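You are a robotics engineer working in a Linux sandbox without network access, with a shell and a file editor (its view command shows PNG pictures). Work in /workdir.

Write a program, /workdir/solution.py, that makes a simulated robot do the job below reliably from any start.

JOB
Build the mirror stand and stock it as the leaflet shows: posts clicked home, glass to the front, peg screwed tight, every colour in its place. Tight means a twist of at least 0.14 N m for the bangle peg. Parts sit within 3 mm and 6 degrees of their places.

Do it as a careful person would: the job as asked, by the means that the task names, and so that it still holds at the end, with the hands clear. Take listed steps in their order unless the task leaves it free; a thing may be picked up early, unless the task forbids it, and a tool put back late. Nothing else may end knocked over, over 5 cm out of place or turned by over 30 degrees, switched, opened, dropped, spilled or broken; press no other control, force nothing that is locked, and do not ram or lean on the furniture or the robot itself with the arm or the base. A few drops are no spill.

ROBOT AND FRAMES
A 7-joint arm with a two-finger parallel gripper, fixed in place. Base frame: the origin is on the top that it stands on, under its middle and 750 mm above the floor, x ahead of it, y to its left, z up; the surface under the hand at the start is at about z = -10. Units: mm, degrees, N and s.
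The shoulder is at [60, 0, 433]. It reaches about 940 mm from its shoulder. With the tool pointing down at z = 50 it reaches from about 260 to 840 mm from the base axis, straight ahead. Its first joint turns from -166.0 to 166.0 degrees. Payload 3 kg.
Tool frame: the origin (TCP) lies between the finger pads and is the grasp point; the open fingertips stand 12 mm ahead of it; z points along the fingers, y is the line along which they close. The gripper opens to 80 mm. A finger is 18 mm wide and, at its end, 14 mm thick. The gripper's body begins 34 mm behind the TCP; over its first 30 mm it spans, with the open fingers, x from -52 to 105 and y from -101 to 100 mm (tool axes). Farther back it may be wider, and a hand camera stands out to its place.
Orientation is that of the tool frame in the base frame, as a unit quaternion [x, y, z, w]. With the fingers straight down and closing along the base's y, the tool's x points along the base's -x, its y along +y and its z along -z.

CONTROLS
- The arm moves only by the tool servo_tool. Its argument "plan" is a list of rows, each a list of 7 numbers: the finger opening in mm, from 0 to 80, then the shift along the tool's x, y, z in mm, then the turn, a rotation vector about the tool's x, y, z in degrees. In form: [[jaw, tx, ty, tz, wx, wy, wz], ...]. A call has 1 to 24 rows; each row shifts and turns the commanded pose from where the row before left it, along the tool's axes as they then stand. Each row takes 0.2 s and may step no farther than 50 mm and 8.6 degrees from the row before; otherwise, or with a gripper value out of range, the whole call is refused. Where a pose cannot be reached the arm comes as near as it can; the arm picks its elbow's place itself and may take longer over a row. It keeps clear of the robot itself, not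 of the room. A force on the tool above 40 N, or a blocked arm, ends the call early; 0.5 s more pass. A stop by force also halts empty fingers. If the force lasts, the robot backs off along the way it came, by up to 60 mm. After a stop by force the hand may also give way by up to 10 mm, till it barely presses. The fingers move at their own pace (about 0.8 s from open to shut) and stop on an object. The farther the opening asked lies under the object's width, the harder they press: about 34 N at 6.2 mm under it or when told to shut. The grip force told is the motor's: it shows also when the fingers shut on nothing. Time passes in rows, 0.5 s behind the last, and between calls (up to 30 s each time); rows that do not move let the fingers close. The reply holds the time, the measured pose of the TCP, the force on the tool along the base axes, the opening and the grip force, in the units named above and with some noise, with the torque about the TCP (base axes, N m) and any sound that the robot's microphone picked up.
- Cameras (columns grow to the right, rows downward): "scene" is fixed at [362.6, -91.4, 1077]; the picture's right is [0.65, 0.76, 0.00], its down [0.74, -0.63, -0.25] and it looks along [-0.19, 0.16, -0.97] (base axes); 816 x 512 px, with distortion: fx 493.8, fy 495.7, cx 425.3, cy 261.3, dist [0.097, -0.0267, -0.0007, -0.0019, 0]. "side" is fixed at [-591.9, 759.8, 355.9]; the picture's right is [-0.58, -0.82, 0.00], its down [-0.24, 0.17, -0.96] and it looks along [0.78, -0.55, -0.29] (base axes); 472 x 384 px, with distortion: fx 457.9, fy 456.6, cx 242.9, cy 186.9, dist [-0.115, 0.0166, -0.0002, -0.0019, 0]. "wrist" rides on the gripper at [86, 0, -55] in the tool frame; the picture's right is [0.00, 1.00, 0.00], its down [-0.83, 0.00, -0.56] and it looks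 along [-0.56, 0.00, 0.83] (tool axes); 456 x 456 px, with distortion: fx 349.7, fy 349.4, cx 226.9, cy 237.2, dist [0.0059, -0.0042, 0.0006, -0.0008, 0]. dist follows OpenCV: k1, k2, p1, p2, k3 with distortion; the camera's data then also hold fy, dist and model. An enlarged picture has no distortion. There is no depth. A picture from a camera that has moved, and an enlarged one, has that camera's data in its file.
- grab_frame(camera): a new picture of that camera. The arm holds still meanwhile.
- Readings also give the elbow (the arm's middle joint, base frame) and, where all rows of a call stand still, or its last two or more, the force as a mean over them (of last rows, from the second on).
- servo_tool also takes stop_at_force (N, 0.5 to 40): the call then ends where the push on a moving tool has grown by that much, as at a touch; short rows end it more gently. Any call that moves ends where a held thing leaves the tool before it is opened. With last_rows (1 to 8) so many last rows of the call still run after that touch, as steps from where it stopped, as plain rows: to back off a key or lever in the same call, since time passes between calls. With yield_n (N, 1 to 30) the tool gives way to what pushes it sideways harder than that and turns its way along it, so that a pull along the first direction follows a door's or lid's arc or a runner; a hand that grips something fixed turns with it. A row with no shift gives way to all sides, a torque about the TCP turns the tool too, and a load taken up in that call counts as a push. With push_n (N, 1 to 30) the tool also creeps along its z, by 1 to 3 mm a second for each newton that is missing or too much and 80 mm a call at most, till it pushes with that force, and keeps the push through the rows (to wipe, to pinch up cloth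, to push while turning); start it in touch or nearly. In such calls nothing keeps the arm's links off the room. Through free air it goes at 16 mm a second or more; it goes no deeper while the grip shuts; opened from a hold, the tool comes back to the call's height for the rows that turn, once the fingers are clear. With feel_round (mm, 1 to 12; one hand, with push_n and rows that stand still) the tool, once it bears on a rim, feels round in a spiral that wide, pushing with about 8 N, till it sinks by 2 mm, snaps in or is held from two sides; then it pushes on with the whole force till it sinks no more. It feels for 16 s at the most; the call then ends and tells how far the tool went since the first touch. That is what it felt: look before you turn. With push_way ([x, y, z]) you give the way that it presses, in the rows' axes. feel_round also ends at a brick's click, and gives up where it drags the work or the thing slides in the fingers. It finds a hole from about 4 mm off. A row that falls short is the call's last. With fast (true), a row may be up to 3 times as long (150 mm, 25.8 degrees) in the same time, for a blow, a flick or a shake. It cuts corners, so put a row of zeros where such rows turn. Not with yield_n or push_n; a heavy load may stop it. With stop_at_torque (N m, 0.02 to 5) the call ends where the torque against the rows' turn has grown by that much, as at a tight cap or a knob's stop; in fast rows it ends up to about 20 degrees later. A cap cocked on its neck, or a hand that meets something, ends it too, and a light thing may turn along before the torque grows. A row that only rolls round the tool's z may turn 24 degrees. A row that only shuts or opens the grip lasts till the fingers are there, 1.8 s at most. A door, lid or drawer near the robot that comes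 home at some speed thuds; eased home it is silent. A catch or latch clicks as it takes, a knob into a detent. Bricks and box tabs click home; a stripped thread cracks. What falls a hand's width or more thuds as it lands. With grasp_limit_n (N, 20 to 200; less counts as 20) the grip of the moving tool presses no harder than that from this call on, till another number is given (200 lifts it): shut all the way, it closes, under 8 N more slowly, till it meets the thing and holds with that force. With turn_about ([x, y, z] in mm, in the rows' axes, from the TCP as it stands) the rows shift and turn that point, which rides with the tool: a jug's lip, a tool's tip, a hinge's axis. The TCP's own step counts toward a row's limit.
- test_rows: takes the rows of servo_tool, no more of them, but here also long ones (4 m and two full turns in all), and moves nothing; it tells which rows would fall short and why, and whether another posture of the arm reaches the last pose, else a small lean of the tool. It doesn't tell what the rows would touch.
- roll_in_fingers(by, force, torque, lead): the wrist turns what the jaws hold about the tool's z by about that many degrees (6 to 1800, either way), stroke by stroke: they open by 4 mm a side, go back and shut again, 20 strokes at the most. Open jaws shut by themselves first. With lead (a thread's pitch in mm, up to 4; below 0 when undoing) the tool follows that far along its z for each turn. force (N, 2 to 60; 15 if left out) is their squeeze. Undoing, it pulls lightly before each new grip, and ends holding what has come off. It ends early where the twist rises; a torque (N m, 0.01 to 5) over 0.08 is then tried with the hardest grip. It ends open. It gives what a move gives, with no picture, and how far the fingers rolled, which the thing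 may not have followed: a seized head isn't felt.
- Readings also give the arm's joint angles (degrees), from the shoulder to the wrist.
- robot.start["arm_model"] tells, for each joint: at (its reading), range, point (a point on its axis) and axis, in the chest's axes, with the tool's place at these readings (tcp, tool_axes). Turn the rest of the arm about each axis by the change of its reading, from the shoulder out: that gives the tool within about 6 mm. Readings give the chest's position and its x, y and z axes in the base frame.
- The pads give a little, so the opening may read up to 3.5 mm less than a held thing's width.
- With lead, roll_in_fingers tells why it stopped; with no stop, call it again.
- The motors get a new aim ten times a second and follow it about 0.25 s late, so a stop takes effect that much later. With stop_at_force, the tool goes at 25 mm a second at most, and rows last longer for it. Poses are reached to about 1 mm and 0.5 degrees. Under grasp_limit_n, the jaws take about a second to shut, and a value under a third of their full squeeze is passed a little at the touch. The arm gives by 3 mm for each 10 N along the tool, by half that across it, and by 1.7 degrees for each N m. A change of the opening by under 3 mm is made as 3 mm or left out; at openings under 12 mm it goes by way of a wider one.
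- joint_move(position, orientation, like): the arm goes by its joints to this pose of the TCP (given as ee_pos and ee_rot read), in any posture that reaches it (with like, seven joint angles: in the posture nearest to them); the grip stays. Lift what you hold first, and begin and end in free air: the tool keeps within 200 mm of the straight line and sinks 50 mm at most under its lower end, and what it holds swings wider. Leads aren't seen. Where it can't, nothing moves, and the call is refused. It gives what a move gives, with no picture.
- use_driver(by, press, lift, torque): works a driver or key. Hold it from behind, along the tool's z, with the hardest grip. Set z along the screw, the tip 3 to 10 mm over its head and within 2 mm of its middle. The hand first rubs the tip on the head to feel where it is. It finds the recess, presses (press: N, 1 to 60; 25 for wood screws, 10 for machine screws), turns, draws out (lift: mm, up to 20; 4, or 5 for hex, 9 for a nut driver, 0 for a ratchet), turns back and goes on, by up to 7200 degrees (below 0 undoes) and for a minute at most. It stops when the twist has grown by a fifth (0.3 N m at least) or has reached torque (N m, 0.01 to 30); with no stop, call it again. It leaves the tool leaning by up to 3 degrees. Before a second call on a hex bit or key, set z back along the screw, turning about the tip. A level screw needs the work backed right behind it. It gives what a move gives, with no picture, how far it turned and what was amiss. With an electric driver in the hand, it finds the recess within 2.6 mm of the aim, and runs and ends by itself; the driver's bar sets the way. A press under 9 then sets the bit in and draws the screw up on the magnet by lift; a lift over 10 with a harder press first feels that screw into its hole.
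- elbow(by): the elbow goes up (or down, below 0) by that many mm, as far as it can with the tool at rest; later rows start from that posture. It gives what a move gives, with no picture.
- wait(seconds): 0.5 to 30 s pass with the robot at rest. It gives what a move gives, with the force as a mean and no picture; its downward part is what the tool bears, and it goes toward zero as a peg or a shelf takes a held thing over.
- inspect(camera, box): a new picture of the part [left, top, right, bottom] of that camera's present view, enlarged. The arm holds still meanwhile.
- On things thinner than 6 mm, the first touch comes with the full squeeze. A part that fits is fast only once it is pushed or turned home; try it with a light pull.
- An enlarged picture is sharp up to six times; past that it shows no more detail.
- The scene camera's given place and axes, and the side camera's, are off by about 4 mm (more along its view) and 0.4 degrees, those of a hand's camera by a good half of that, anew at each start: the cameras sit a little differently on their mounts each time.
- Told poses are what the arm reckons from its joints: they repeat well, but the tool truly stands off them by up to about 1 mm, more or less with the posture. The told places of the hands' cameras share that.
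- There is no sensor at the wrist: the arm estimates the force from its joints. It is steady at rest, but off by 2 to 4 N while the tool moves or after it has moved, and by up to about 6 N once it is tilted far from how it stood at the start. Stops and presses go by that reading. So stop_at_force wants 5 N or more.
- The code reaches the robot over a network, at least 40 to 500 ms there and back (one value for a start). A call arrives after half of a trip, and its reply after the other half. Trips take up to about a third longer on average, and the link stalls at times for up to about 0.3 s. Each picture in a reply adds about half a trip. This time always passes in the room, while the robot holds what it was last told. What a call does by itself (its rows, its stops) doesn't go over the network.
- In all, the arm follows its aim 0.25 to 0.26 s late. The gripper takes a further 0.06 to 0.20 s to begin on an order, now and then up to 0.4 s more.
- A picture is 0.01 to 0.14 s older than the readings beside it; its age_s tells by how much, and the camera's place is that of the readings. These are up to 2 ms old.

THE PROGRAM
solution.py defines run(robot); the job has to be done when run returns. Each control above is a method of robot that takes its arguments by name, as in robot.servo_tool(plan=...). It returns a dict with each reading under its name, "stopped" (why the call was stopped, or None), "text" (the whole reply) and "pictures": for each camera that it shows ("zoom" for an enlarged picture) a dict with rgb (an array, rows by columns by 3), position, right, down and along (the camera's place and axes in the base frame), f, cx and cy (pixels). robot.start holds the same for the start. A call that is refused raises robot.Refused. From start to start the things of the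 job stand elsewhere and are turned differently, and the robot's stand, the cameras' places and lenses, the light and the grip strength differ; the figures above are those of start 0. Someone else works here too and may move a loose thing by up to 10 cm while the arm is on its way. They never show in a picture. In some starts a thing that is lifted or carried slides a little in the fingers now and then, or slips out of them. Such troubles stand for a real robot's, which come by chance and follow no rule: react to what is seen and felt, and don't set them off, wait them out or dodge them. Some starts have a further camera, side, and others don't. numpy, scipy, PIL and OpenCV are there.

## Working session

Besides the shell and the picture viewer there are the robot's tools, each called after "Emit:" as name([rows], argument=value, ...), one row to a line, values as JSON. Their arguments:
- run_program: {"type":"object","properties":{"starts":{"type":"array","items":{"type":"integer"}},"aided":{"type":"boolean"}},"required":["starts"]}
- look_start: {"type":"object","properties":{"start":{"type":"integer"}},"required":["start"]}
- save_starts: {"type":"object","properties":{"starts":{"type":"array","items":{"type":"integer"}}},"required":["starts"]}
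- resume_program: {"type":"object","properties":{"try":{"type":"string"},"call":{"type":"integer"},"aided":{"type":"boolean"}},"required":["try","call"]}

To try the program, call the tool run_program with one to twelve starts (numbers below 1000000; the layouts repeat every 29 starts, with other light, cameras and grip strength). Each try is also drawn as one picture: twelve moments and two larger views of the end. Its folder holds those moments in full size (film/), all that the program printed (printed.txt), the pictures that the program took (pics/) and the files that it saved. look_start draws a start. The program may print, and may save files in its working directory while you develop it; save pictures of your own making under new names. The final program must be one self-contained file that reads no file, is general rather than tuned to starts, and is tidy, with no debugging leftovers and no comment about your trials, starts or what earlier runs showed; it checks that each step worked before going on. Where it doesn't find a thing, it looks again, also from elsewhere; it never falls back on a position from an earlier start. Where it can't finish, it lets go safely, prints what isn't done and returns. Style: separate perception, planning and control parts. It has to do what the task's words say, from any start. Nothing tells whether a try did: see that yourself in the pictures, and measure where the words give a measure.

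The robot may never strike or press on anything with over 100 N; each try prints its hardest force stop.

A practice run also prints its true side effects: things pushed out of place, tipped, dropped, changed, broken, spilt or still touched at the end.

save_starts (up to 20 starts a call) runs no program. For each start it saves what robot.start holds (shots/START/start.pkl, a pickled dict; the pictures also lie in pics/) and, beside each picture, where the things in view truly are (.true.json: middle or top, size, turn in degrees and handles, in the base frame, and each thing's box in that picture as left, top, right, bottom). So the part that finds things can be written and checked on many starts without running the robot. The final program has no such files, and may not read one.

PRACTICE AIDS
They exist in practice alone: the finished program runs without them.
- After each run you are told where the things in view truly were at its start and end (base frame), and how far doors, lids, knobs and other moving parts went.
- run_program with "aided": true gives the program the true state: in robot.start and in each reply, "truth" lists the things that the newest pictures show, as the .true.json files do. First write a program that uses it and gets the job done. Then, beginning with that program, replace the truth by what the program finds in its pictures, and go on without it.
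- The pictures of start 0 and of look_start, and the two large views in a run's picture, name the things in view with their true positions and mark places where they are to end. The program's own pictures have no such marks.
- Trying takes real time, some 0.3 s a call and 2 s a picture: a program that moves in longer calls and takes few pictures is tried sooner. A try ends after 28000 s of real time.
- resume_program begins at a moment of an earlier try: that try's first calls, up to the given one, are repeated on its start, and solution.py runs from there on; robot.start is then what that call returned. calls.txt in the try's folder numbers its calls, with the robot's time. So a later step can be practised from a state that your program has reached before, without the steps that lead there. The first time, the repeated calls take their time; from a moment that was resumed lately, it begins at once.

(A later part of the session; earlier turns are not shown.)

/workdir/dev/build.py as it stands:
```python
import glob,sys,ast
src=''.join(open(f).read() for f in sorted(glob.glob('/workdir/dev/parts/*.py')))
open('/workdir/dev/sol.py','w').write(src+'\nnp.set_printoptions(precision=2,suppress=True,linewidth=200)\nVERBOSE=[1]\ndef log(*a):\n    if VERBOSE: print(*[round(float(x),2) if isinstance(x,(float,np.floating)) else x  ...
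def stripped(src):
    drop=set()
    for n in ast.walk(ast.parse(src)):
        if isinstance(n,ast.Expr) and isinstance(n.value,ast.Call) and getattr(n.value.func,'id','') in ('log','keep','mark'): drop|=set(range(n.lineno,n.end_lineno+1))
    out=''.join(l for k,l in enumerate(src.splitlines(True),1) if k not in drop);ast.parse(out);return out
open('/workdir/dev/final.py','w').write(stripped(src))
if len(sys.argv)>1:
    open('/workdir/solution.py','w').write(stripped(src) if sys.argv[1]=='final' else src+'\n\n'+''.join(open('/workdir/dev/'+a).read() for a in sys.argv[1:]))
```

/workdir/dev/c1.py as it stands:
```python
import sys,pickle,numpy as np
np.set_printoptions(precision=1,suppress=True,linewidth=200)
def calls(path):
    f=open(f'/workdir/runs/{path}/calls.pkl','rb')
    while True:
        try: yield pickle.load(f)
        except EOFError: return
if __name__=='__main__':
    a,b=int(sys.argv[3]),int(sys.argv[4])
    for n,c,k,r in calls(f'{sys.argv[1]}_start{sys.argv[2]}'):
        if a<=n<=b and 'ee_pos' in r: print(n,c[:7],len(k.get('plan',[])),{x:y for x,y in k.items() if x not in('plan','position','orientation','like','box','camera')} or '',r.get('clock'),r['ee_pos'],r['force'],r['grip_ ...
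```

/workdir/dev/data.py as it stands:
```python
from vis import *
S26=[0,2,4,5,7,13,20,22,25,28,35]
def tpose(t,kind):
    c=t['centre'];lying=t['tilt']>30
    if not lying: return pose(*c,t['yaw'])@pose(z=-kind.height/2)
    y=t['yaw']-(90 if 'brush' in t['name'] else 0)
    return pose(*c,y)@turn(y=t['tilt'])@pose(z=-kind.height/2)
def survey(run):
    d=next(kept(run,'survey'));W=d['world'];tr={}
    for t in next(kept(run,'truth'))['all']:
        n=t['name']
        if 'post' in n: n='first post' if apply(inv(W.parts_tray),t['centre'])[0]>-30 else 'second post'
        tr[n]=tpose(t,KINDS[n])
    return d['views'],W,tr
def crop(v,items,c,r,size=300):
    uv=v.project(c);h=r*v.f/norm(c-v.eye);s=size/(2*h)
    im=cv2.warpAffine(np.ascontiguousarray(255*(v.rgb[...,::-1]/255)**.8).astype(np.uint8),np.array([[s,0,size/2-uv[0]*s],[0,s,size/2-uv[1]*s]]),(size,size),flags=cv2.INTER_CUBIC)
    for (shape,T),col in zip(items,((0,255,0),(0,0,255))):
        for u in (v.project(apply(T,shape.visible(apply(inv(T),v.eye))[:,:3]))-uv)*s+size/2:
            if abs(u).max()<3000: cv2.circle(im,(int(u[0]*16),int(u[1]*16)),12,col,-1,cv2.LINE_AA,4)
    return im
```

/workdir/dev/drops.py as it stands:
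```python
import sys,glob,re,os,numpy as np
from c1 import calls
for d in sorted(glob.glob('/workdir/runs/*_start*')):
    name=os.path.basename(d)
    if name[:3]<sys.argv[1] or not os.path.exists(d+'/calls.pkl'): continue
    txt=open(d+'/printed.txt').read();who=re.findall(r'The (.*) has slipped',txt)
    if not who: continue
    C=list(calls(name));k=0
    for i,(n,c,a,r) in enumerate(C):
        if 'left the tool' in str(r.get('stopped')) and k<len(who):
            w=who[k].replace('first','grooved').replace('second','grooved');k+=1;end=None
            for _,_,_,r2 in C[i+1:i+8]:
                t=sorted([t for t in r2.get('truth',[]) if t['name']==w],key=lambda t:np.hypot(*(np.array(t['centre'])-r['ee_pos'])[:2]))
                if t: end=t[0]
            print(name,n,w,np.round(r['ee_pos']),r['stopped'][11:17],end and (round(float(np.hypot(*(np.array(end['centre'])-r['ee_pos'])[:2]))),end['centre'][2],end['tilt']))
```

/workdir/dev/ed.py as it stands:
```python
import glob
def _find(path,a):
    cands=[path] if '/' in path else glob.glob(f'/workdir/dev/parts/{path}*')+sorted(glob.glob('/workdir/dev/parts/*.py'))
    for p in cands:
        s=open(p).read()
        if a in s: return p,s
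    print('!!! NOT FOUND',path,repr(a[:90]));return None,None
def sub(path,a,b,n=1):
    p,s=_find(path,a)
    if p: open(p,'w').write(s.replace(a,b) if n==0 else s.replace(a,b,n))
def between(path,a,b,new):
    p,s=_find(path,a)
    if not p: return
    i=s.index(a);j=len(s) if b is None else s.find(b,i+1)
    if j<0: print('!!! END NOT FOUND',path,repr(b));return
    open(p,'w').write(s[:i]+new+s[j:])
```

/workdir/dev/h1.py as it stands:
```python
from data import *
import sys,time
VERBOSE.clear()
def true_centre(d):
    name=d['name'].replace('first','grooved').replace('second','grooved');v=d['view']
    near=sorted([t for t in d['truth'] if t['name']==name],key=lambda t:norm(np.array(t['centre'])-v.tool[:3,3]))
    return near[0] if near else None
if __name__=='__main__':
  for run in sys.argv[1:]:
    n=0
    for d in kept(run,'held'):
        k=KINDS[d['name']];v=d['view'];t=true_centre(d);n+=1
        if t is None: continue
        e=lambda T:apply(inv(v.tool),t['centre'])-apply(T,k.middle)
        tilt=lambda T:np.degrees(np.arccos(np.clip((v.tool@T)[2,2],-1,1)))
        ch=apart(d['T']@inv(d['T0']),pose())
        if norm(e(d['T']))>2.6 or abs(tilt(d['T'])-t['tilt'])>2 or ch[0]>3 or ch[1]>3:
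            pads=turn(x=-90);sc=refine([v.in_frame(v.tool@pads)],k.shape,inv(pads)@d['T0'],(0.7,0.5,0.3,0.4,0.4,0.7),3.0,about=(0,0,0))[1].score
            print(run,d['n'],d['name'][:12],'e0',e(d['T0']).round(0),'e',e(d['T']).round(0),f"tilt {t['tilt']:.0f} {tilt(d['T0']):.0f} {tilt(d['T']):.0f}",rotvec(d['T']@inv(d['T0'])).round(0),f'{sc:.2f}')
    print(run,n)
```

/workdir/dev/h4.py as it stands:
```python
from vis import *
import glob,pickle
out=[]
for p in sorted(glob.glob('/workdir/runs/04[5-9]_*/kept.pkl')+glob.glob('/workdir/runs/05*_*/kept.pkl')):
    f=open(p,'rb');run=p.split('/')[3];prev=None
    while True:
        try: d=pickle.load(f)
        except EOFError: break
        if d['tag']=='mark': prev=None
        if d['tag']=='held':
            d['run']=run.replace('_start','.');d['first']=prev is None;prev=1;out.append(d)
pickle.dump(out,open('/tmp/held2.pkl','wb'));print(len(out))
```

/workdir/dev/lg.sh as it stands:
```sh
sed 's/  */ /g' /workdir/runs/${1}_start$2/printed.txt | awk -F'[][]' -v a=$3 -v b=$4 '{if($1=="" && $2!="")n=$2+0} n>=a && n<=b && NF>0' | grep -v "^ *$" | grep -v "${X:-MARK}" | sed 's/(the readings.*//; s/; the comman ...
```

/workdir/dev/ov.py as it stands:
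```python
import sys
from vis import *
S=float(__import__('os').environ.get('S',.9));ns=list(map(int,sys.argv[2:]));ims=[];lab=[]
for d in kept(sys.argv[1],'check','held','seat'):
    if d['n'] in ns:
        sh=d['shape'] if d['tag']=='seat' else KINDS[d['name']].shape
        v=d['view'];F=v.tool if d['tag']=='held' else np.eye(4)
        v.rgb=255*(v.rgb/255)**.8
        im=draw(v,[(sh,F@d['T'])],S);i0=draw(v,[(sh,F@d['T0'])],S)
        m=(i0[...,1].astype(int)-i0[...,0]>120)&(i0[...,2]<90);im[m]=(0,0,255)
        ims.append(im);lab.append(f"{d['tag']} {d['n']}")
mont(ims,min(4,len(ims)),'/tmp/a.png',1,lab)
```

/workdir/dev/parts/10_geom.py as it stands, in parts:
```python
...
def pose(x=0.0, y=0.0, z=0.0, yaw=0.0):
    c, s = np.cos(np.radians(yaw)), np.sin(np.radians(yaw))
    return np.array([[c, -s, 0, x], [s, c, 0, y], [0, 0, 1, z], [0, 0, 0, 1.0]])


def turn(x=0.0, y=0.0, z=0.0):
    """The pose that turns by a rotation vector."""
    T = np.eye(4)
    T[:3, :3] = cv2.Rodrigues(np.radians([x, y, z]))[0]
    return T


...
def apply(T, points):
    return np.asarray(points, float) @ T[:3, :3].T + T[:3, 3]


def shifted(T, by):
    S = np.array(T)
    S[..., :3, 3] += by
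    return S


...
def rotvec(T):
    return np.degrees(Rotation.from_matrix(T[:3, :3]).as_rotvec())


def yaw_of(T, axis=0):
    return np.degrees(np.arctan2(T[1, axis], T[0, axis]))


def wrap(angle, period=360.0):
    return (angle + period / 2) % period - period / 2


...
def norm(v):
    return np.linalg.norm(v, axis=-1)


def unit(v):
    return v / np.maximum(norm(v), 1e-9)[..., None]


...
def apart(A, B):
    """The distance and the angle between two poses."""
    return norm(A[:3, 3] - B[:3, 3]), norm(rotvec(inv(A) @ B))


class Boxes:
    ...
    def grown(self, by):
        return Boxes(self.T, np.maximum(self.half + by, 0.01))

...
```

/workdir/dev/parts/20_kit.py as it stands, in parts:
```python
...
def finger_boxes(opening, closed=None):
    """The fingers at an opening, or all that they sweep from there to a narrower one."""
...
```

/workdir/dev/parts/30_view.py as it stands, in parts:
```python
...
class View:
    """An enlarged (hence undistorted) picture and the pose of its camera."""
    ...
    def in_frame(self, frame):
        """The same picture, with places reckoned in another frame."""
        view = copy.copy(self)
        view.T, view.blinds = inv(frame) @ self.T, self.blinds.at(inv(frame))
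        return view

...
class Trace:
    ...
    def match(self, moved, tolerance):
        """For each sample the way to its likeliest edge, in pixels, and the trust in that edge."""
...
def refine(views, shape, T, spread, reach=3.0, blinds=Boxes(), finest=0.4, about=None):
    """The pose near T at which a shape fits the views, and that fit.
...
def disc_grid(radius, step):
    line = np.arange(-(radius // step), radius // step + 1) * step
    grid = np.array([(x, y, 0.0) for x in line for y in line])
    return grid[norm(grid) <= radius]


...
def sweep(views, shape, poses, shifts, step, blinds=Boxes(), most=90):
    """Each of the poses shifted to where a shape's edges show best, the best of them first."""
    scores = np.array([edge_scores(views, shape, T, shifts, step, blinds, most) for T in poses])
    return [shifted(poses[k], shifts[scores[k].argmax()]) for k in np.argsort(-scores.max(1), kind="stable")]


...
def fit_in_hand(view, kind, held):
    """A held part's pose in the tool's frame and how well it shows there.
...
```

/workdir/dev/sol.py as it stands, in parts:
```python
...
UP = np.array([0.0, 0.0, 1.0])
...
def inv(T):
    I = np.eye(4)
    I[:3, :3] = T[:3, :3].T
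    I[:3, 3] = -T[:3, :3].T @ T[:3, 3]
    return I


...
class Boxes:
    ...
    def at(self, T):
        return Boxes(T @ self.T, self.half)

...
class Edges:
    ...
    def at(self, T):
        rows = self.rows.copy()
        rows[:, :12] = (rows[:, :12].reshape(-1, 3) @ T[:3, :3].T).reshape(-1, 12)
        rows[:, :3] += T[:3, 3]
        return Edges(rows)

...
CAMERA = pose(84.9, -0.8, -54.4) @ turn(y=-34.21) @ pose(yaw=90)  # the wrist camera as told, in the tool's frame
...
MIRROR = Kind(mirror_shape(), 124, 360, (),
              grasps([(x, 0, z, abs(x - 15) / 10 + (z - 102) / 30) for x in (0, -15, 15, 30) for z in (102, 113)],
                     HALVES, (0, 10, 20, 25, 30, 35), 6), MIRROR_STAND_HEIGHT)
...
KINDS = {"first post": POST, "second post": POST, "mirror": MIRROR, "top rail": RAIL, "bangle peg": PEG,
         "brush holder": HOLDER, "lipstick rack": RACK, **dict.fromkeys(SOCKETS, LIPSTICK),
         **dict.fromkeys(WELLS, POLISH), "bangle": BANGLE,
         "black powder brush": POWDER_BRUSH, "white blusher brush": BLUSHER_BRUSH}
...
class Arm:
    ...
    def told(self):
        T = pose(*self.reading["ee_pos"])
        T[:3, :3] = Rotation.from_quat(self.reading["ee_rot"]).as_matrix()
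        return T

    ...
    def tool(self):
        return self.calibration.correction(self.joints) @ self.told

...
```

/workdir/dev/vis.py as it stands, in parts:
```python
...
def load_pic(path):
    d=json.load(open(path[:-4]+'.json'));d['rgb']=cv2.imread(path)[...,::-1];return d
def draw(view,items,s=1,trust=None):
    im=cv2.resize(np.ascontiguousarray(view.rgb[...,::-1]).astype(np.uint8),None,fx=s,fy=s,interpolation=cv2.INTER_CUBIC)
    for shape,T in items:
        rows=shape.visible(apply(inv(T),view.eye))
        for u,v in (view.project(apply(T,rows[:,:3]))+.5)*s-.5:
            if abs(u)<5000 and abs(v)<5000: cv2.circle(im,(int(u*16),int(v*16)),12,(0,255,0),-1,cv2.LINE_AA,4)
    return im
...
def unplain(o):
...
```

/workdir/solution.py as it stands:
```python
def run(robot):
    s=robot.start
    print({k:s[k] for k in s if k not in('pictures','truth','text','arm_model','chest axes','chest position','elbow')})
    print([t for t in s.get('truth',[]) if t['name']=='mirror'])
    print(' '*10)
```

```bash
cd /workdir/dev; cp final_051.py ../solution.py; cat ../runs/051_start306/pics/190_zoom.json; echo; grep -n "def fit_in_hand" -A40 parts/30_view.py | tail -32; grep -n "def mirror_shape" -A14 parts/20_kit.py; grep -n "^MIRROR" -A4 parts/20_kit.py; grep -n "def plan_release" -A12 parts/5*.py; grep -n "def aligned" -B2 -A22 parts/20_kit.py
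```

```text
{"position": [270.3, -273.8, 323.9], "right": [-0.6487, 0.761, -0.002], "down": [0.6295, 0.5381, 0.5604], "along": [0.4276, 0.3623, -0.8282], "f": 368.3, "cx": 238.4, "cy": 226.9, "age_s": 0.055}
357-    sags = np.outer(np.arange(0, 26, 2.5), unit((view.tool @ pads)[2, :3] * (-1, -1, 0)))
358-    across = unit(np.cross(UP, T[:3, 2]))  # the axis about which a round part can cock
359-
360-    def swung(most, step, shifts, cock=0):
361-        turns = itertools.product(np.arange(-cock, cock + 1, step), np.arange(-most, most + 1, step))
362-        return sweep(views, shape, [turn(*a * across) @ pose(yaw=b) @ T for a, b in turns], shifts, step)[:3]
363-
364-    def guesses():
365-        firm, loose = (0.7, 0.6, 0.3, 0.4, 0.4, 0.7), (2, 2, 0.3, 0.4, 0.4, 2)
366-        yield 0.0, firm, [T]
367-        yield 0.03, firm, shifted([T] * (len(sags) - 1), sags[1:])
368-        yield 0.05, (0.7, 0.6, 0.3, 0.4, 0.4, 2), swung(24, 2, sags)
369-        if score < 0.72 and kind.round:
370-            yield 0.05, (0.7, 0.6, 0.3, *(0.4 + abs(across[:2])), 1), swung(3, 1, sags[:2], 8)
371-        if score < 0.6:
372-            yield 0.1, loose, swung(24, 1.5, disc_grid(15, 1.5)) + swung(60, 3, disc_grid(39, 3))
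373-        if score < 0.6 and kind.round:
374-            yield 0.1, (2, 2, 0.3, *(0.4 + 1.6 * abs(across[:2])), 2), swung(8, 2, disc_grid(6, 2), 20)
375-
376-    best, score, evidence = T, 0.0, 0.0
377-    for doubt, spread, poses in guesses():
378-        for guess in poses:
379-            found, fit = refine(views, shape, guess, spread, 3.0, about=(0, 0, 0))
380-            if fit.score - doubt > score and fit.evidence > evidence:
381-                best, score, evidence = found, fit.score - doubt, evidence or 0.7 * fit.evidence
382-    return pads @ best, score
383-
384-
385-def fit_closely(view, part, blinds, seat=None):
386-    """A part's pose in a close view, or None if it does not show.
387-
388-    A part that stands free may be off sideways, and one in a seat may sit too high.
187:def mirror_shape():
188-    return block_shape(82, 3, 124, 0.5, 4).painted((0, 0, 62), {-2.9: "glass", np.inf: "cream"}, axis=1)
189-
190-
191-def lipstick_shape():
192-    shape = block_shape(9.5, 9.5, 72, 1.5, 2.5, Edges.rectangle(9.4, 9.4, 24, step=2.5, trim=2))
193-    return shape.painted((0, 0, 64), {24: "gold", np.inf: OWN})
194-
195-
196-def polish_shape():
197-    profile = [(10.5, 0), (13.8, 3.1), (13.9, 29), (8, 35.7), (7, 66)]
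198-    shape = Shape.turned(profile, [(14, 0, 33), (7.5, 33, 66)], 2.5, (1,))
199-    return shape.painted((0, 0, 22), {36: OWN, np.inf: "white"})
200-
201-
81:MIRROR_STAND = (0, 95)
82-RAIL_STAND = (0, -90, 8)
83-BRUSH_STANDS = {"black powder brush": (-75, 90), "white blusher brush": (-20, 90)}
84-POST_STAND_HEIGHT, MIRROR_STAND_HEIGHT, BRUSH_STAND_HEIGHT = 24.0, 32.0, 32.0
85-
--
313:MIRROR = Kind(mirror_shape(), 124, 360, (),
314-              grasps([(x, 0, z, abs(x - 15) / 10 + (z - 102) / 30) for x in (0, -15, 15, 30) for z in (102, 113)],
315-                     HALVES, (0, 10, 20, 25, 30, 35), 6), MIRROR_STAND_HEIGHT)
316-RAIL = Kind(rail_shape(), 12, 180, (UPRIGHT, ON_BACK),
317-            grasps([(x, 0, z, abs(x - 25) / 15 + (z - 6) / 10) for x in (0, -25, 25, -70, 70) for z in (6, 10.5)],
parts/52_plan2.py:190:def plan_release(world, part, grasp, seat):
parts/52_plan2.py-191-    """The best station at which a part can be let go as it is held, or None."""
parts/52_plan2.py-192-    options = [Grasp(pose(yaw=a) @ grasp.T, grasp.width) for a in part.kind.turns]
parts/52_plan2.py-193-    return min(giving_stations(world, part, seat, options), key=lambda station: station.cost, default=None)
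parts/52_plan2.py-194-
parts/52_plan2.py-195-
parts/52_plan2.py-196-def plan_move(world, part):
parts/52_plan2.py-197-    """The next move that brings a part toward its seat: (cost, station to take, station to give, seat)."""
parts/52_plan2.py-198-    seat = world.seat(part)
parts/52_plan2.py-199-    gives = giving_stations(world, part, seat, part.kind.grasps)
parts/52_plan2.py-200-    best, takes = plan_transfer(world, part, part.T, seat, gives)
parts/52_plan2.py-201-    if takes and gives and best[0] > 3 * DETOUR and part.T[2, 2] < 0.5:
parts/52_plan2.py-202-        lying = shifted(part.T, -part.middle)
290-            grasp.family = min(T.tobytes() for T in np.rint(100 * spins @ grasp.T + 0.01).astype(int))
291-
292:    def aligned(self, T, like):
293-        """Of the poses that look the same as T, the one nearest to another."""
294-        D = inv(T) @ like
295-        yaw = np.degrees(np.arctan2(D[1, 0] - D[0, 1], D[0, 0] + D[1, 1]))
296-        return T @ pose(yaw=yaw if self.round else yaw - wrap(yaw, self.turns.step))
297-
298-    def misfit(self, T, wanted):
299-        """How far a part's middle is from where it is wanted, and by what angle it is off."""
300-        middle = pose(*self.middle)
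301-        return apart(T @ middle, self.aligned(wanted, T) @ middle)
302-
303-
304-UPRIGHT, ON_SIDE, ON_BACK = pose(), turn(y=90), turn(x=90)
305-HALVES, CROSSWISE, QUARTERS, ALL_ROUND = (0, 180), (90, 270), (0, 90, 180, 270), range(0, 360, 15)
306-LEANS, FLAT = (0, 7, 14, 22, 30, 40, 50), (70, 90, 110, 130)
307-
308-POST = Kind(post_shape(), PIN_TOP, 180, (ON_SIDE, ON_BACK, UPRIGHT), grasps([(0, 0, 122, 0)], HALVES, LEANS, 22)
309-            + grasps([(0, 0, 122, 3)], CROSSWISE, LEANS, 22)
310-            + grasps([(0, 0, z, 8 - z / 30) for z in np.linspace(17, 133, 7)],
311-                     QUARTERS, (26, 35, 50, *FLAT, 145, 154), 22, 0, 6.5),
312-            POST_STAND_HEIGHT)
313-MIRROR = Kind(mirror_shape(), 124, 360, (),
314-              grasps([(x, 0, z, abs(x - 15) / 10 + (z - 102) / 30) for x in (0, -15, 15, 30) for z in (102, 113)],
```

```bash
cd /workdir/dev && python3 - <<'EOF'
from ed import *
between('30','''    across = unit(np.cross(UP''','''    best, score, evidence = T''','''    across = unit(np.cross(UP, T[:3, 2]))
    axes = [across] if kind.round else [across, np.cross(UP, across)]  # about which the part can cock

    def swung(most, step, shifts, cock=0):
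        cocks = [turn(*a * axis) for a in np.arange(-cock, cock + 1, step) for axis in axes] if cock else [pose()]
        poses = [C @ pose(yaw=a) @ T for C in cocks for a in np.arange(-most, most + 1, step)]
        return sweep(views, shape, poses, shifts, step)[:3]

    def guesses():
        firm, loose = (0.7, 0.6, 0.3, 0.4, 0.4, 0.7), (2, 2, 0.3, 0.4, 0.4, 2)
        yield 0.0, firm, [T]
        yield 0.03, firm, shifted([T] * (len(sags) - 1), sags[1:])
        yield 0.05, (0.7, 0.6, 0.3, 0.4, 0.4, 2), swung(24, 2, sags)
        if score < 0.75:
            yield 0.05 if kind.round else 0.08, (0.7, 0.6, 0.3, 1.4, 1.4, 1), swung(3, 1, sags[:4], 9)
        if score < 0.6:
            yield 0.1, loose, swung(24, 1.5, disc_grid(15, 1.5)) + swung(60, 3, disc_grid(39, 3))
        if score < 0.6 and kind.round:
            yield 0.1, (2, 2, 0.3, 2, 2, 2), swung(8, 2, disc_grid(6, 2), 20)

''')
EOF
python3 build.py; cat > h11.py <<'EOF'
from h1 import *
p=load_pic('/workdir/runs/051_start306/pics/190_zoom.png');v=View(p)
v.tool=v.told@inv(CAMERA);v.blinds=finger_boxes(5.8).grown(.5).at(v.tool)
k=MIRROR;ims=[]
for g in k.grasps:
    if g.lean or abs(g.T[0,3])!=15 or g.T[2,3]>125: continue
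    T0=inv(g.T);c=apply(v.tool@T0,k.middle)
    if norm(c-(341,-203,202))>22 or abs(wrap(yaw_of(v.tool@T0)+139,360))>20: continue
    T,sc=fit_in_hand(v,k,T0);pads=turn(x=-90)
    s0=refine([v.in_frame(v.tool@pads)],k.shape,inv(pads)@T0,(0.7,0.6,0.3,0.4,0.4,0.7),3.0,about=(0,0,0))[1].score
    print(g.T[:3,3],c,apply(v.tool@T,k.middle),rotvec(T@g.T),s0,sc);ims.append(draw(v,[(k.shape,v.tool@T)]))
cv2.imwrite('/tmp/a.png',np.hstack(ims))
EOF
python3 h11.py
```

```text
[ 15.  -0. 116.] [ 345.77 -208.7   215.28] [ 330.33 -221.92  222.8 ] [ 0.06 17.82 -0.07] 0.4414001558221213 0.5038867970527153
```

View /tmp/a.png

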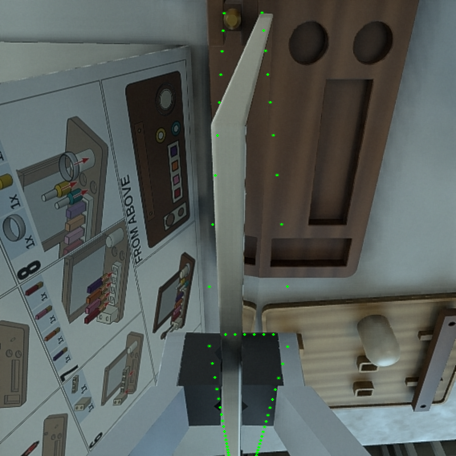

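```bash
cd /workdir/dev && cat > sl.py <<'EOF'
from h1 import *
R=[d for d in pickle.load(open('/tmp/held2.pkl','rb')) if d['first']]
for d in R:
    tool=d['view']['tool'];k=KINDS[d['name']];name=d['name'].replace('first','grooved').replace('second','grooved')
    near=sorted([t for t in d['truth'] if t['name']==name],key=lambda t:norm(np.array(t['centre'])-tool[:3,3]))
    if not near: continue
    t=near[0];e=t['centre']-apply(tool@d['T0'],k.middle);e2=t['centre']-apply(tool@d['T'],k.middle)
    if norm(e)>4.5: print(d['run'],d['n'],d['name'][:12],e.round(0),t['tilt'],norm(e2).round(1))
EOF
python3 h4.py; python3 sl.py; for r in 045 046 047 048 049; do python3 drops.py $r; done; grep -n "^HOVER\|HOVER =\|HOVER," parts/*.py | head
```

```text
1264
045.13 459 red lipstick [ 11.  12. -11.] 31 28.9
046.13 571 white blushe [-6. -2.  1.] 8 1.8
046.20 625 brush holder [-1. -0. -6.] 2 0.3
046.4 289 lipstick rac [ 0. -1. -5.] 1 1.3
047.143 137 second post [  2.  -2. -17.] 2 4.4
048.125 66 first post [ -2.  -1. -14.] 0 0.8
048.183 93 second post [ -2.  -1. -18.] 0 1.1
048.204 568 teal nail po [ -3.  -5. -17.] 2 1.8
049.205 133 first post [ -0.  -1. -14.] 0 1.2
049.208 399 lipstick rac [-0.  0. -5.] 0 1.3
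049.208 712 bangle [3. 2. 4.] 3 2.0
049.209 348 red lipstick [ -0.   1. -18.] 0 0.3
049.218 452 pink lipstic [-1.  0. -5.] 0 1.3
050.205 244 bangle peg [ -1.  -1. -19.] 90 1.2
050.228 141 second post [ -4.  -2. -21.] 3 18.1
050.228 628 black powder [-6. -0.  1.] 86 2.2
045_start0 162 mirror [ 71. 474. 144.] row 6: (12, 58.0, 3)
045_start0 342 brush holder [ 494. -132.  402.] row 23 (335, -732.0, 90)
045_start13 324 brush holder [  62. -609.   55.] row 2: (4, 20.0, 0)
045_start20 157 mirror [ 88. 422. 153.] row 6: (14, 65.0, 0)
045_start20 323 bangle peg [366. 366. 299.] row 16 (53, -685.0, 90)
045_start22 561 black powder brush [ 418. -593.  172.] row 5: (43, 4.0, 85)
046_start20 252 bangle peg [ 70. 332.  84.] row 23 (43, 23.0, 90)
046_start22 660 black powder brush [ 424. -604.  113.] row 5: (65, 4.0, 85)
047_start125 365 red lipstick [ 488. -399.  414.] ing le (10, 3.0, 90)
047_start127 160 mirror [ -1. 581. 160.] row 5: (13, 67.0, 0)
047_start127 243 bangle peg [265. 212. 136.] row 5: (36, 47.0, 0)
047_start127 558 teal nail polish [360. 166. 145.] row 5: (120, 19.0, 90)
047_start143 312 lipstick rack [416. -87.  44.] row 2: (34, 15.0, 0)
048_start125 71 grooved post [ 441. -316.  160.] row 1: (1, 79.0, 0)
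048_start125 111 grooved post [ 622. -280.  187.] row 20 (98, 4.0, 90)
048_start203 198 top rail [-73. 419.  92.] row 4: (10, 12.0, 3)
049_start206 419 orange lipstick [442.  11. 197.] row 11 (28, 39.0, 0)
049_start208 635 teal nail polish [ 143. -258.  113.] row 8: (71, 6.0, 90)
049_start208 672 bangle [ 178. -331.   95.] row 22 (13, 7.0, 16)
049_start210 689 orange lipstick [385. 147. 104.] row 2: (2, 51.0, 0)
049_start218 383 red lipstick [ 238. -440.  131.] row 4: (3, 33.0, 0)
050_start222 393 orange lipstick [ 290. -606.   90.] row 2: (0, 37.0, 0)
050_start225 300 lipstick rack [ 157. -278.  132.] row 8: (33, 14.0, 7)
050_start225 376 brush holder [ 190. -434.   65.] row 2: (2, 22.0, 0)
050_start229 560 orange lipstick [ 213. -449.   80.] row 2: (0, 27.0, 0)
046_start20 252 bangle peg [ 70. 332.  84.] row 23 (43, 23.0, 90)
046_start22 660 black powder brush [ 424. -604.  113.] row 5: (65, 4.0, 85)
047_start125 365 red lipstick [ 488. -399.  414.] ing le (10, 3.0, 90)
047_start127 160 mirror [ -1. 581. 160.] row 5: (13, 67.0, 0)
047_start127 243 bangle peg [265. 212. 136.] row 5: (36, 47.0, 0)
047_start127 558 teal nail polish [360. 166. 145.] row 5: (120, 19.0, 90)
047_start143 312 lipstick rack [416. -87.  44.] row 2: (34, 15.0, 0)
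048_start125 71 grooved post [ 441. -316.  160.] row 1: (1, 79.0, 0)
048_start125 111 grooved post [ 622. -280.  187.] row 20 (98, 4.0, 90)
048_start203 198 top rail [-73. 419.  92.] row 4: (10, 12.0, 3)
049_start206 419 orange lipstick [442.  11. 197.] row 11 (28, 39.0, 0)
049_start208 635 teal nail polish [ 143. -258.  113.] row 8: (71, 6.0, 90)
049_start208 672 bangle [ 178. -331.   95.] row 22 (13, 7.0, 16)
049_start210 689 orange lipstick [385. 147. 104.] row 2: (2, 51.0, 0)
049_start218 383 red lipstick [ 238. -440.  131.] row 4: (3, 33.0, 0)
050_start222 393 orange lipstick [ 290. -606.   90.] row 2: (0, 37.0, 0)
050_start225 300 lipstick rack [ 157. -278.  132.] row 8: (33, 14.0, 7)
050_start225 376 brush holder [ 190. -434.   65.] row 2: (2, 22.0, 0)
050_start229 560 orange lipstick [ 213. -449.   80.] row 2: (0, 27.0, 0)
047_start125 365 red lipstick [ 488. -399.  414.] ing le (10, 3.0, 90)
047_start127 160 mirror [ -1. 581. 160.] row 5: (13, 67.0, 0)
047_start127 243 bangle peg [265. 212. 136.] row 5: (36, 47.0, 0)
047_start127 558 teal nail polish [360. 166. 145.] row 5: (120, 19.0, 90)
047_start143 312 lipstick rack [416. -87.  44.] row 2: (34, 15.0, 0)
048_start125 71 grooved post [ 441. -316.  160.] row 1: (1, 79.0, 0)
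048_start125 111 grooved post [ 622. -280.  187.] row 20 (98, 4.0, 90)
048_start203 198 top rail [-73. 419.  92.] row 4: (10, 12.0, 3)
049_start206 419 orange lipstick [442.  11. 197.] row 11 (28, 39.0, 0)
049_start208 635 teal nail polish [ 143. -258.  113.] row 8: (71, 6.0, 90)
049_start208 672 bangle [ 178. -331.   95.] row 22 (13, 7.0, 16)
049_start210 689 orange lipstick [385. 147. 104.] row 2: (2, 51.0, 0)
049_start218 383 red lipstick [ 238. -440.  131.] row 4: (3, 33.0, 0)
050_start222 393 orange lipstick [ 290. -606.   90.] row 2: (0, 37.0, 0)
050_start225 300 lipstick rack [ 157. -278.  132.] row 8: (33, 14.0, 7)
050_start225 376 brush holder [ 190. -434.   65.] row 2: (2, 22.0, 0)
050_start229 560 orange lipstick [ 213. -449.   80.] row 2: (0, 27.0, 0)
048_start125 71 grooved post [ 441. -316.  160.] row 1: (1, 79.0, 0)
048_start125 111 grooved post [ 622. -280.  187.] row 20 (98, 4.0, 90)
048_start203 198 top rail [-73. 419.  92.] row 4: (10, 12.0, 3)
049_start206 419 orange lipstick [442.  11. 197.] row 11 (28, 39.0, 0)
049_start208 635 teal nail polish [ 143. -258.  113.] row 8: (71, 6.0, 90)
049_start208 672 bangle [ 178. -331.   95.] row 22 (13, 7.0, 16)
049_start210 689 orange lipstick [385. 147. 104.] row 2: (2, 51.0, 0)
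049_start218 383 red lipstick [ 238. -440.  131.] row 4: (3, 33.0, 0)
050_start222 393 orange lipstick [ 290. -606.   90.] row 2: (0, 37.0, 0)
050_start225 300 lipstick rack [ 157. -278.  132.] row 8: (33, 14.0, 7)
050_start225 376 brush holder [ 190. -434.   65.] row 2: (2, 22.0, 0)
050_start229 560 orange lipstick [ 213. -449.   80.] row 2: (0, 27.0, 0)
049_start206 419 orange lipstick [442.  11. 197.] row 11 (28, 39.0, 0)
049_start208 635 teal nail polish [ 143. -258.  113.] row 8: (71, 6.0, 90)
049_start208 672 bangle [ 178. -331.   95.] row 22 (13, 7.0, 16)
049_start210 689 orange lipstick [385. 147. 104.] row 2: (2, 51.0, 0)
049_start218 383 red lipstick [ 238. -440.  131.] row 4: (3, 33.0, 0)
050_start222 393 orange lipstick [ 290. -606.   90.] row 2: (0, 37.0, 0)
050_start225 300 lipstick rack [ 157. -278.  132.] row 8: (33, 14.0, 7)
050_start225 376 brush holder [ 190. -434.   65.] row 2: (2, 22.0, 0)
050_start229 560 orange lipstick [ 213. -449.   80.] row 2: (0, 27.0, 0)
parts/52_plan2.py:3:HOVER = 18.0  # height over a seat's entry at which a part is clear of it
```

```bash
cd /workdir/dev && python3 - <<'EOF'
from ed import *
sub('30','swung(3, 1, sags[:4], 9)','swung(3, 1, sags, 9)')
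sub('30','np.arange(0, 26, 2.5)','np.arange(0, 28, 2.5)')
EOF
python3 build.py; sed -i 's/>22 or/>30 or/' h11.py; python3 h11.py; cat > h9.py <<'EOF'
from h1 import *
R=[d for d in pickle.load(open('/tmp/held2.pkl','rb')) if d['first']][int(sys.argv[1])::2]
t0=time.time();low=[]
for d in R:
    d=unplain(d);v=d['view'];k=KINDS[d['name']];t=true_centre(d)
    if t is None or t['tilt']>170: continue
    T,sc=fit_in_hand(v,k,d['T0'])
    e=lambda T:apply(inv(v.tool),t['centre'])-apply(T,k.middle)
    tilt=lambda T:np.degrees(np.arccos(np.clip((v.tool@T)[2,2],-1,1)))
    if (max(apart(T,d['T']))>1 and 'brush' not in d['name']) or sc<.5 or norm(e(T))>3 or abs(tilt(T)-t['tilt'])>1.8:
        print(d['run'],d['n'],d['name'][:9],'old',e(d['T']).round().astype(int),'new',e(T).round().astype(int),f"tilt {t['tilt']:.0f} {tilt(d['T']):.1f} {tilt(T):.1f}",rotvec(T@inv(d['T0'])).round().astype(int),f'{sc:.2f}')
print(len(R),(time.time()-t0)/len(R))
EOF
(python3 h9.py 0 > /tmp/p0 & python3 h9.py 1 > /tmp/p1; wait); cat /tmp/p0 /tmp/p1
```

```text
[ 15.  -0. 105.] [ 345.77 -208.67  226.28] [ 341.72 -207.25  200.7 ] [-6.1   3.06  0.48] 0.5012600000018851 0.5745208012774962
[ 15.  -0. 116.] [ 345.77 -208.7   215.28] [ 330.33 -221.92  222.8 ] [ 0.06 17.82 -0.07] 0.4414001558221213 0.5038867970527153
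045.13 627 pink lips old [ 3  0 -3] new [ 3  0 -3] tilt 0 1.4 1.4 [0 1 0] 0.73
049.207 730 black pow old [ 2  0 -4] new [ 2  0 -4] tilt 85 83.8 83.8 [0 1 0] 0.80
049.208 837 black pow old [3 3 0] new [3 3 0] tilt 3 1.3 1.3 [0 1 0] 0.81
049.210 525 orange li old [0 1 2] new [0 1 2] tilt 0 2.8 2.8 [0 3 0] 0.82
050.222 613 black pow old [ 0  0 -2] new [ 0  0 -2] tilt 4 0.4 0.4 [ 0 -1  0] 0.69
050.228 141 second po old [-18   3  -1] new [-1  1  0] tilt 3 17.0 3.2 [-3  0  1] 0.67
574 0.4110429295264055
045.13 459 red lipst old [26 13 -2] new [26 13 -2] tilt 31 50.9 50.9 [  0 -51   0] 0.57
047.143 137 second po old [ 3  1 -4] new [ 3  1 -4] tilt 2 0.9 0.9 [ 0 -1  0] 0.74
049.207 671 white blu old [-2  0  0] new [-2  0  0] tilt 0 2.5 2.5 [ 0 -3  0] 0.76
049.209 348 red lipst old [0 0 0] new [0 0 0] tilt 0 2.1 2.1 [0 2 0] 0.78
049.211 564 purple li old [ 3  0 -1] new [ 3  0 -1] tilt 1 0.8 0.8 [0 1 0] 0.80
049.216 675 white blu old [ 2  0 -3] new [ 2  0 -3] tilt 1 0.8 0.8 [ 1 -1 -1] 0.68
050.222 698 black pow old [-11   1  -1] new [-11   1  -1] tilt 6 1.2 1.2 [ 0  1 -1] 0.63
573 0.4100687774272073
```

```bash
cd /workdir/dev && S=.75 python3 ov.py 50.222 698 613; bash lg.sh 050 222 590 900 | grep -v "relocate\|carry\|sink\|above" | cut -c1-150 | head -70
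```

```text
[596] tray shift False 0.0
[596] tray shift 0 0.72
[596] == black powder brush 1.82 1.61 lean 90.0 [ -6. 0. 111.] h 0.0 [-54.06 47.17 0.18 119.12 -7.04 18.33 -18.1 ] [ 17.88 47.91 -7.55 129.28 -30.89 8
[600] check black powder brush 0.61 0.54 [-0.1 -1.58 -0.08] [-0.06 -0.1 -1.64]
[606] at grasp False [-0.95 0.38 -0.11] [-0.26 -0.02 0.07]
[607] grip 30.4 30 23.0 [-1.44 -0.21 0.76]
[613] held 0.69 [ 0.36 -0.05 0.5 ] [ 0.01 -0.51 0.15]
[629] TRUE SLIDE black powder brush [ 0.12 0.24 -2.85]
[643] TRUE SLIDE black powder brush [ 0.53 -0.95 -3.3 ]
[653] held 0.82 [ 0.2 -0.01 1.41] [ -0. -11.28 0.11]
Setback: the black powder brush cannot be put there as it is held
[658] held 0.86 [-0.13 -0.15 0.6 ] [-0.64 2.13 3.25]
[661] held 0.92 [-0.07 0.01 0.07] [ 0.01 -0.15 -0.08]
[666] TRUE SLIDE black powder brush [ 1.71 -2. -5.04]
[666] pressed [ 0.23 0.24 -4.09] [-1.5 -0.9 1.3] 
[669] check black powder brush 0.6 0.67 [ 5.86 13.53 -0.14] [-0.07 -0.11 6.26]
[680] == black powder brush 2.27 2.72 lean 90.0 [ -6. 0. 111.] h 10.0 [ -75.44 50.2 17.91 116.9 -43.83 24.38 -177.15] [ -3.15 46.78 10.18 129.02 -40.2
[685] check black powder brush 0.63 0.84 [ 1.17 -0.5 -0.08] [-0.03 -0.06 0.02]
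[691] at grasp False [ 0.49 0.19 -0.97] [0.23 0.12 0.19]
[692] grip 30.0 30 22.8 [-1.74 -0.17 2.01]
[698] held 0.63 [ 9.81 -0.16 -0.76] [ 0.01 0.59 -0.68]
[701] held 0.65 [-0.22 0.09 0.04] [-0.02 0.36 -0.08]
[712] TRUE SLIDE black powder brush [-0.97 -0.19 -2.76]
[724] TRUE SLIDE black powder brush [-0.75 -0.25 -3.02]
[731] TRUE SLIDE black powder brush [-0.63 0.39 -2.7 ]
[736] check black powder brush 0.19 0.0 [-0.06 0.06 -1.98] [-0.48 -0.29 -0.03]
Setback: the black powder brush is not in its place
[757] by joints [ 34.88 -34.33 -49.15 162.06 -34.82 43.78 -183.71] [ 34.8 -34.2 -48.9 162. -34.5 43.9 -183.8]
[758] tray shift 0 0.55
[758] tray shift False 0.0
[758] spot black powder brush 0.28 [319.04 -63.33 27. 1. -0.02 0.09]
[769] tray shift False 0.0
[769] tray shift False 0.0
[769] spot black powder brush 0.26 [ 375.35 -292.48 60.29 -0. 0. 1. ]
[778] tray shift 0 0.74
[778] tray shift False 0.0
[778] spot black powder brush 0.45 [286.93 -65.02 55.04 0.08 -0.99 0.11]
[784] spot black powder brush 0.37 [287.19 -72.06 60.84 0.01 -1. 0.09]
[789] by joints [-118.3 -22.59 -1.26 165.54 6.87 43.34 -144.7 ] [-118.6 -22.5 -1. 165.3 7. 43.7 -144.9]
[793] tray shift False 0.0
[793] tray shift False 0.0
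[793] spot black powder brush 0.32 [ 221.69 -265.27 26.78 0.09 -1. -0.01]
[799] spot black powder brush 0.14 [ 252.3 -264.08 77.87 0.01 0.01 1. ]
[804] by joints [ 66.75 -35.28 3.6 164.16 5.44 69.95 6.63] [ 65.5 -35.2 5.1 164.1 6. 70. 6. ]
[811] tray shift False 0.77
[811] tray shift False 0.0
[811] spot black powder brush 0.41 [286.03 -52.5 55.93 -0.12 0.02 0.99]
[817] spot black powder brush 0.16 [ 345.85 -104.6 76.95 -0. 0. 1. ]
[827] tray shift False 0.0
[827] tray shift 0 0.8
[827] spot black powder brush 0.28 [ 314.54 -334.6 27.09 -0.08 -0.99 0.09]
[836] tray shift False 0.0
[836] tray shift False 0.0
[836] spot black powder brush 0.0 None
[847] tray shift 0 0.58
[847] tray shift False 0.0
[847] spot black powder brush 0.4 [287.32 -75.88 60.88 0.07 -0.99 0.09]
[853] spot black powder brush 0.21 [ 338.14 -157.93 76.87 -0. 0. 1. ]
[863] tray shift False 0.0
[863] tray shift False 0.0
[863] spot black powder brush 0.3 [ 299.46 -324.34 76.83 -0. -0. 1. ]
[873] tray shift 0 0.79
[873] tray shift False 0.0
[873] spot black powder brush 0.64 [286.65 -73.72 54.65 0.05 -1. 0.07]
[873] == black powder brush 3.61 5.93 lean 90.0 [-2.9 0.78 45. ] h 24.0 [ 9.22 29.59 -10.92 166.45 13.74 0.53 -107.28] [ 22.71 55.73 -11.44 125.37 -27
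[878] check black powder brush 0.7 0.56 [-0.31 1.19 0.01] [-0.3 -0.02 0.29]
[884] at grasp False [-0.28 0.01 0.57] [-0.27 -0.05 0.06]
[885] grip 11.7 13 23.0 [-0.41 1.66 2.95]
[890] held 0.73 [ 0.04 -0.07 -0.73] [-0.01 0.64 0.04]
[898] board 0.74 [-0.03 -0.43 -0. ] -0.02
```

View /tmp/a.png

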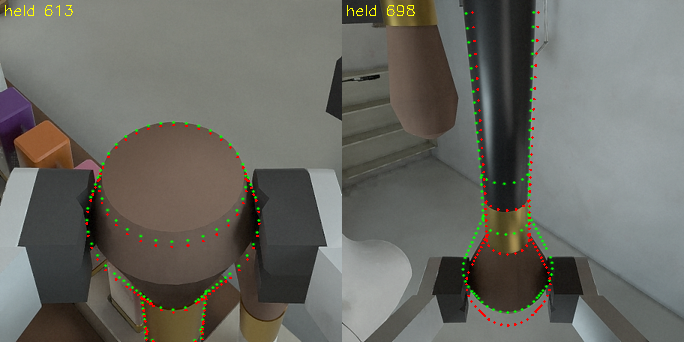

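```bash
cd /workdir/dev && cat > bs.py <<'EOF'
import glob,re,sys,collections
for p in sorted(glob.glob('/workdir/runs/0*/printed.txt')):
    run=p.split('/')[3].replace('_start','.')
    if int(run[:3])<int(sys.argv[1]): continue
    L=open(p).read().split('\n');out=[];cur=None
    for l in L:
        m=re.match(r'\[(\d+)\] == (\w+) \w+ brush ([\d.-]+) ([\d.-]+) lean ([\d.]+) \[(.*?)\] h ([\d.]+)',l)
        if '] ==' in l: cur=None
        if m:
            z=float(m[6].split()[2]);cur=dict(s=f"{m[2][0]} L{float(m[5]):.0f} z{z:.0f} h{float(m[7]):.0f}",p=0,x='',ok=float(m[5])<70);out.append(cur)
        elif cur:
            if '] above' in l: cur['p']+=1
            if '] grip' in l: cur['s']+=' F'+l.split()[4][:2]
            if 'Setback' in l: cur['x']+='!'+l[-14:]
            if 'placed' in l: cur['x']+='P'
    out=[c for c in out if (not c['ok'] and c['p']) or c['p']>1 or ('!' in c['x'] and 'shifted' not in c['x'])]
    if out: print(run,' | '.join(f"{c['s']} p{c['p']} {c['x']}" for c in out))
EOF
python3 bs.py 48
```

```text
048.154 b L90 z111 h0 F26 p1 P
048.183 b L60 z112 h0 F41 p3 P
048.200 b L90 z80 h0 F24 p1 P
048.201 b L90 z35 h0 F23 p1  | b L90 z80 h0 F24 p1 P
048.202 b L90 z112 h0 F32 p1  | b L90 z111 h0 F31 p1 P
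048.204 b L90 z80 h0 F39 p1 P
049.205 b L90 z111 h0 p0 !t where it was | b L90 z111 h0 F32 p19 !into its place | b L90 z111 h10 F32 p1 ! as it is held | b L90 z111 h10 F33 p0 ! as it is held!k powder brush!k powder brush
049.207 w L45 z82 h0 F39 p2 P | b L90 z20 h0 F39 p1  | b L90 z80 h0 F40 p1 P
049.208 b L90 z111 h0 F32 p16 P
049.209 b L90 z111 h0 F36 p1 P
049.210 b L90 z35 h22 F27 p1 P
049.213 b L90 z80 h0 F43 p1 P
049.214 b L90 z80 h0 F32 p1 P
049.215 b L60 z112 h0 F40 p2 P
049.216 w L45 z82 h0 F35 p19 !into its place
049.218 b L90 z111 h18 F33 p1 P
050.205 b L90 z111 h0 p0 !t where it was | b L90 z111 h0 F33 p1 P
050.220 b L90 z80 h0 F44 p1 P
050.221 b L90 z80 h0 F38 p1 P
050.222 b L90 z111 h0 F23 p8 ! as it is held | b L90 z111 h10 F22 p5 !t in its place | b L90 z45 h24 F23 p1 P
050.223 b L90 z52 h16 F45 p1 P
050.225 w L90 z80 h0 F37 p1 P
050.227 b L90 z80 h0 F32 p1 P
050.228 b L90 z112 h0 F41 p1  | b L90 z80 h0 F40 p1 P
050.229 b L90 z80 h0 F26 p1 P
```

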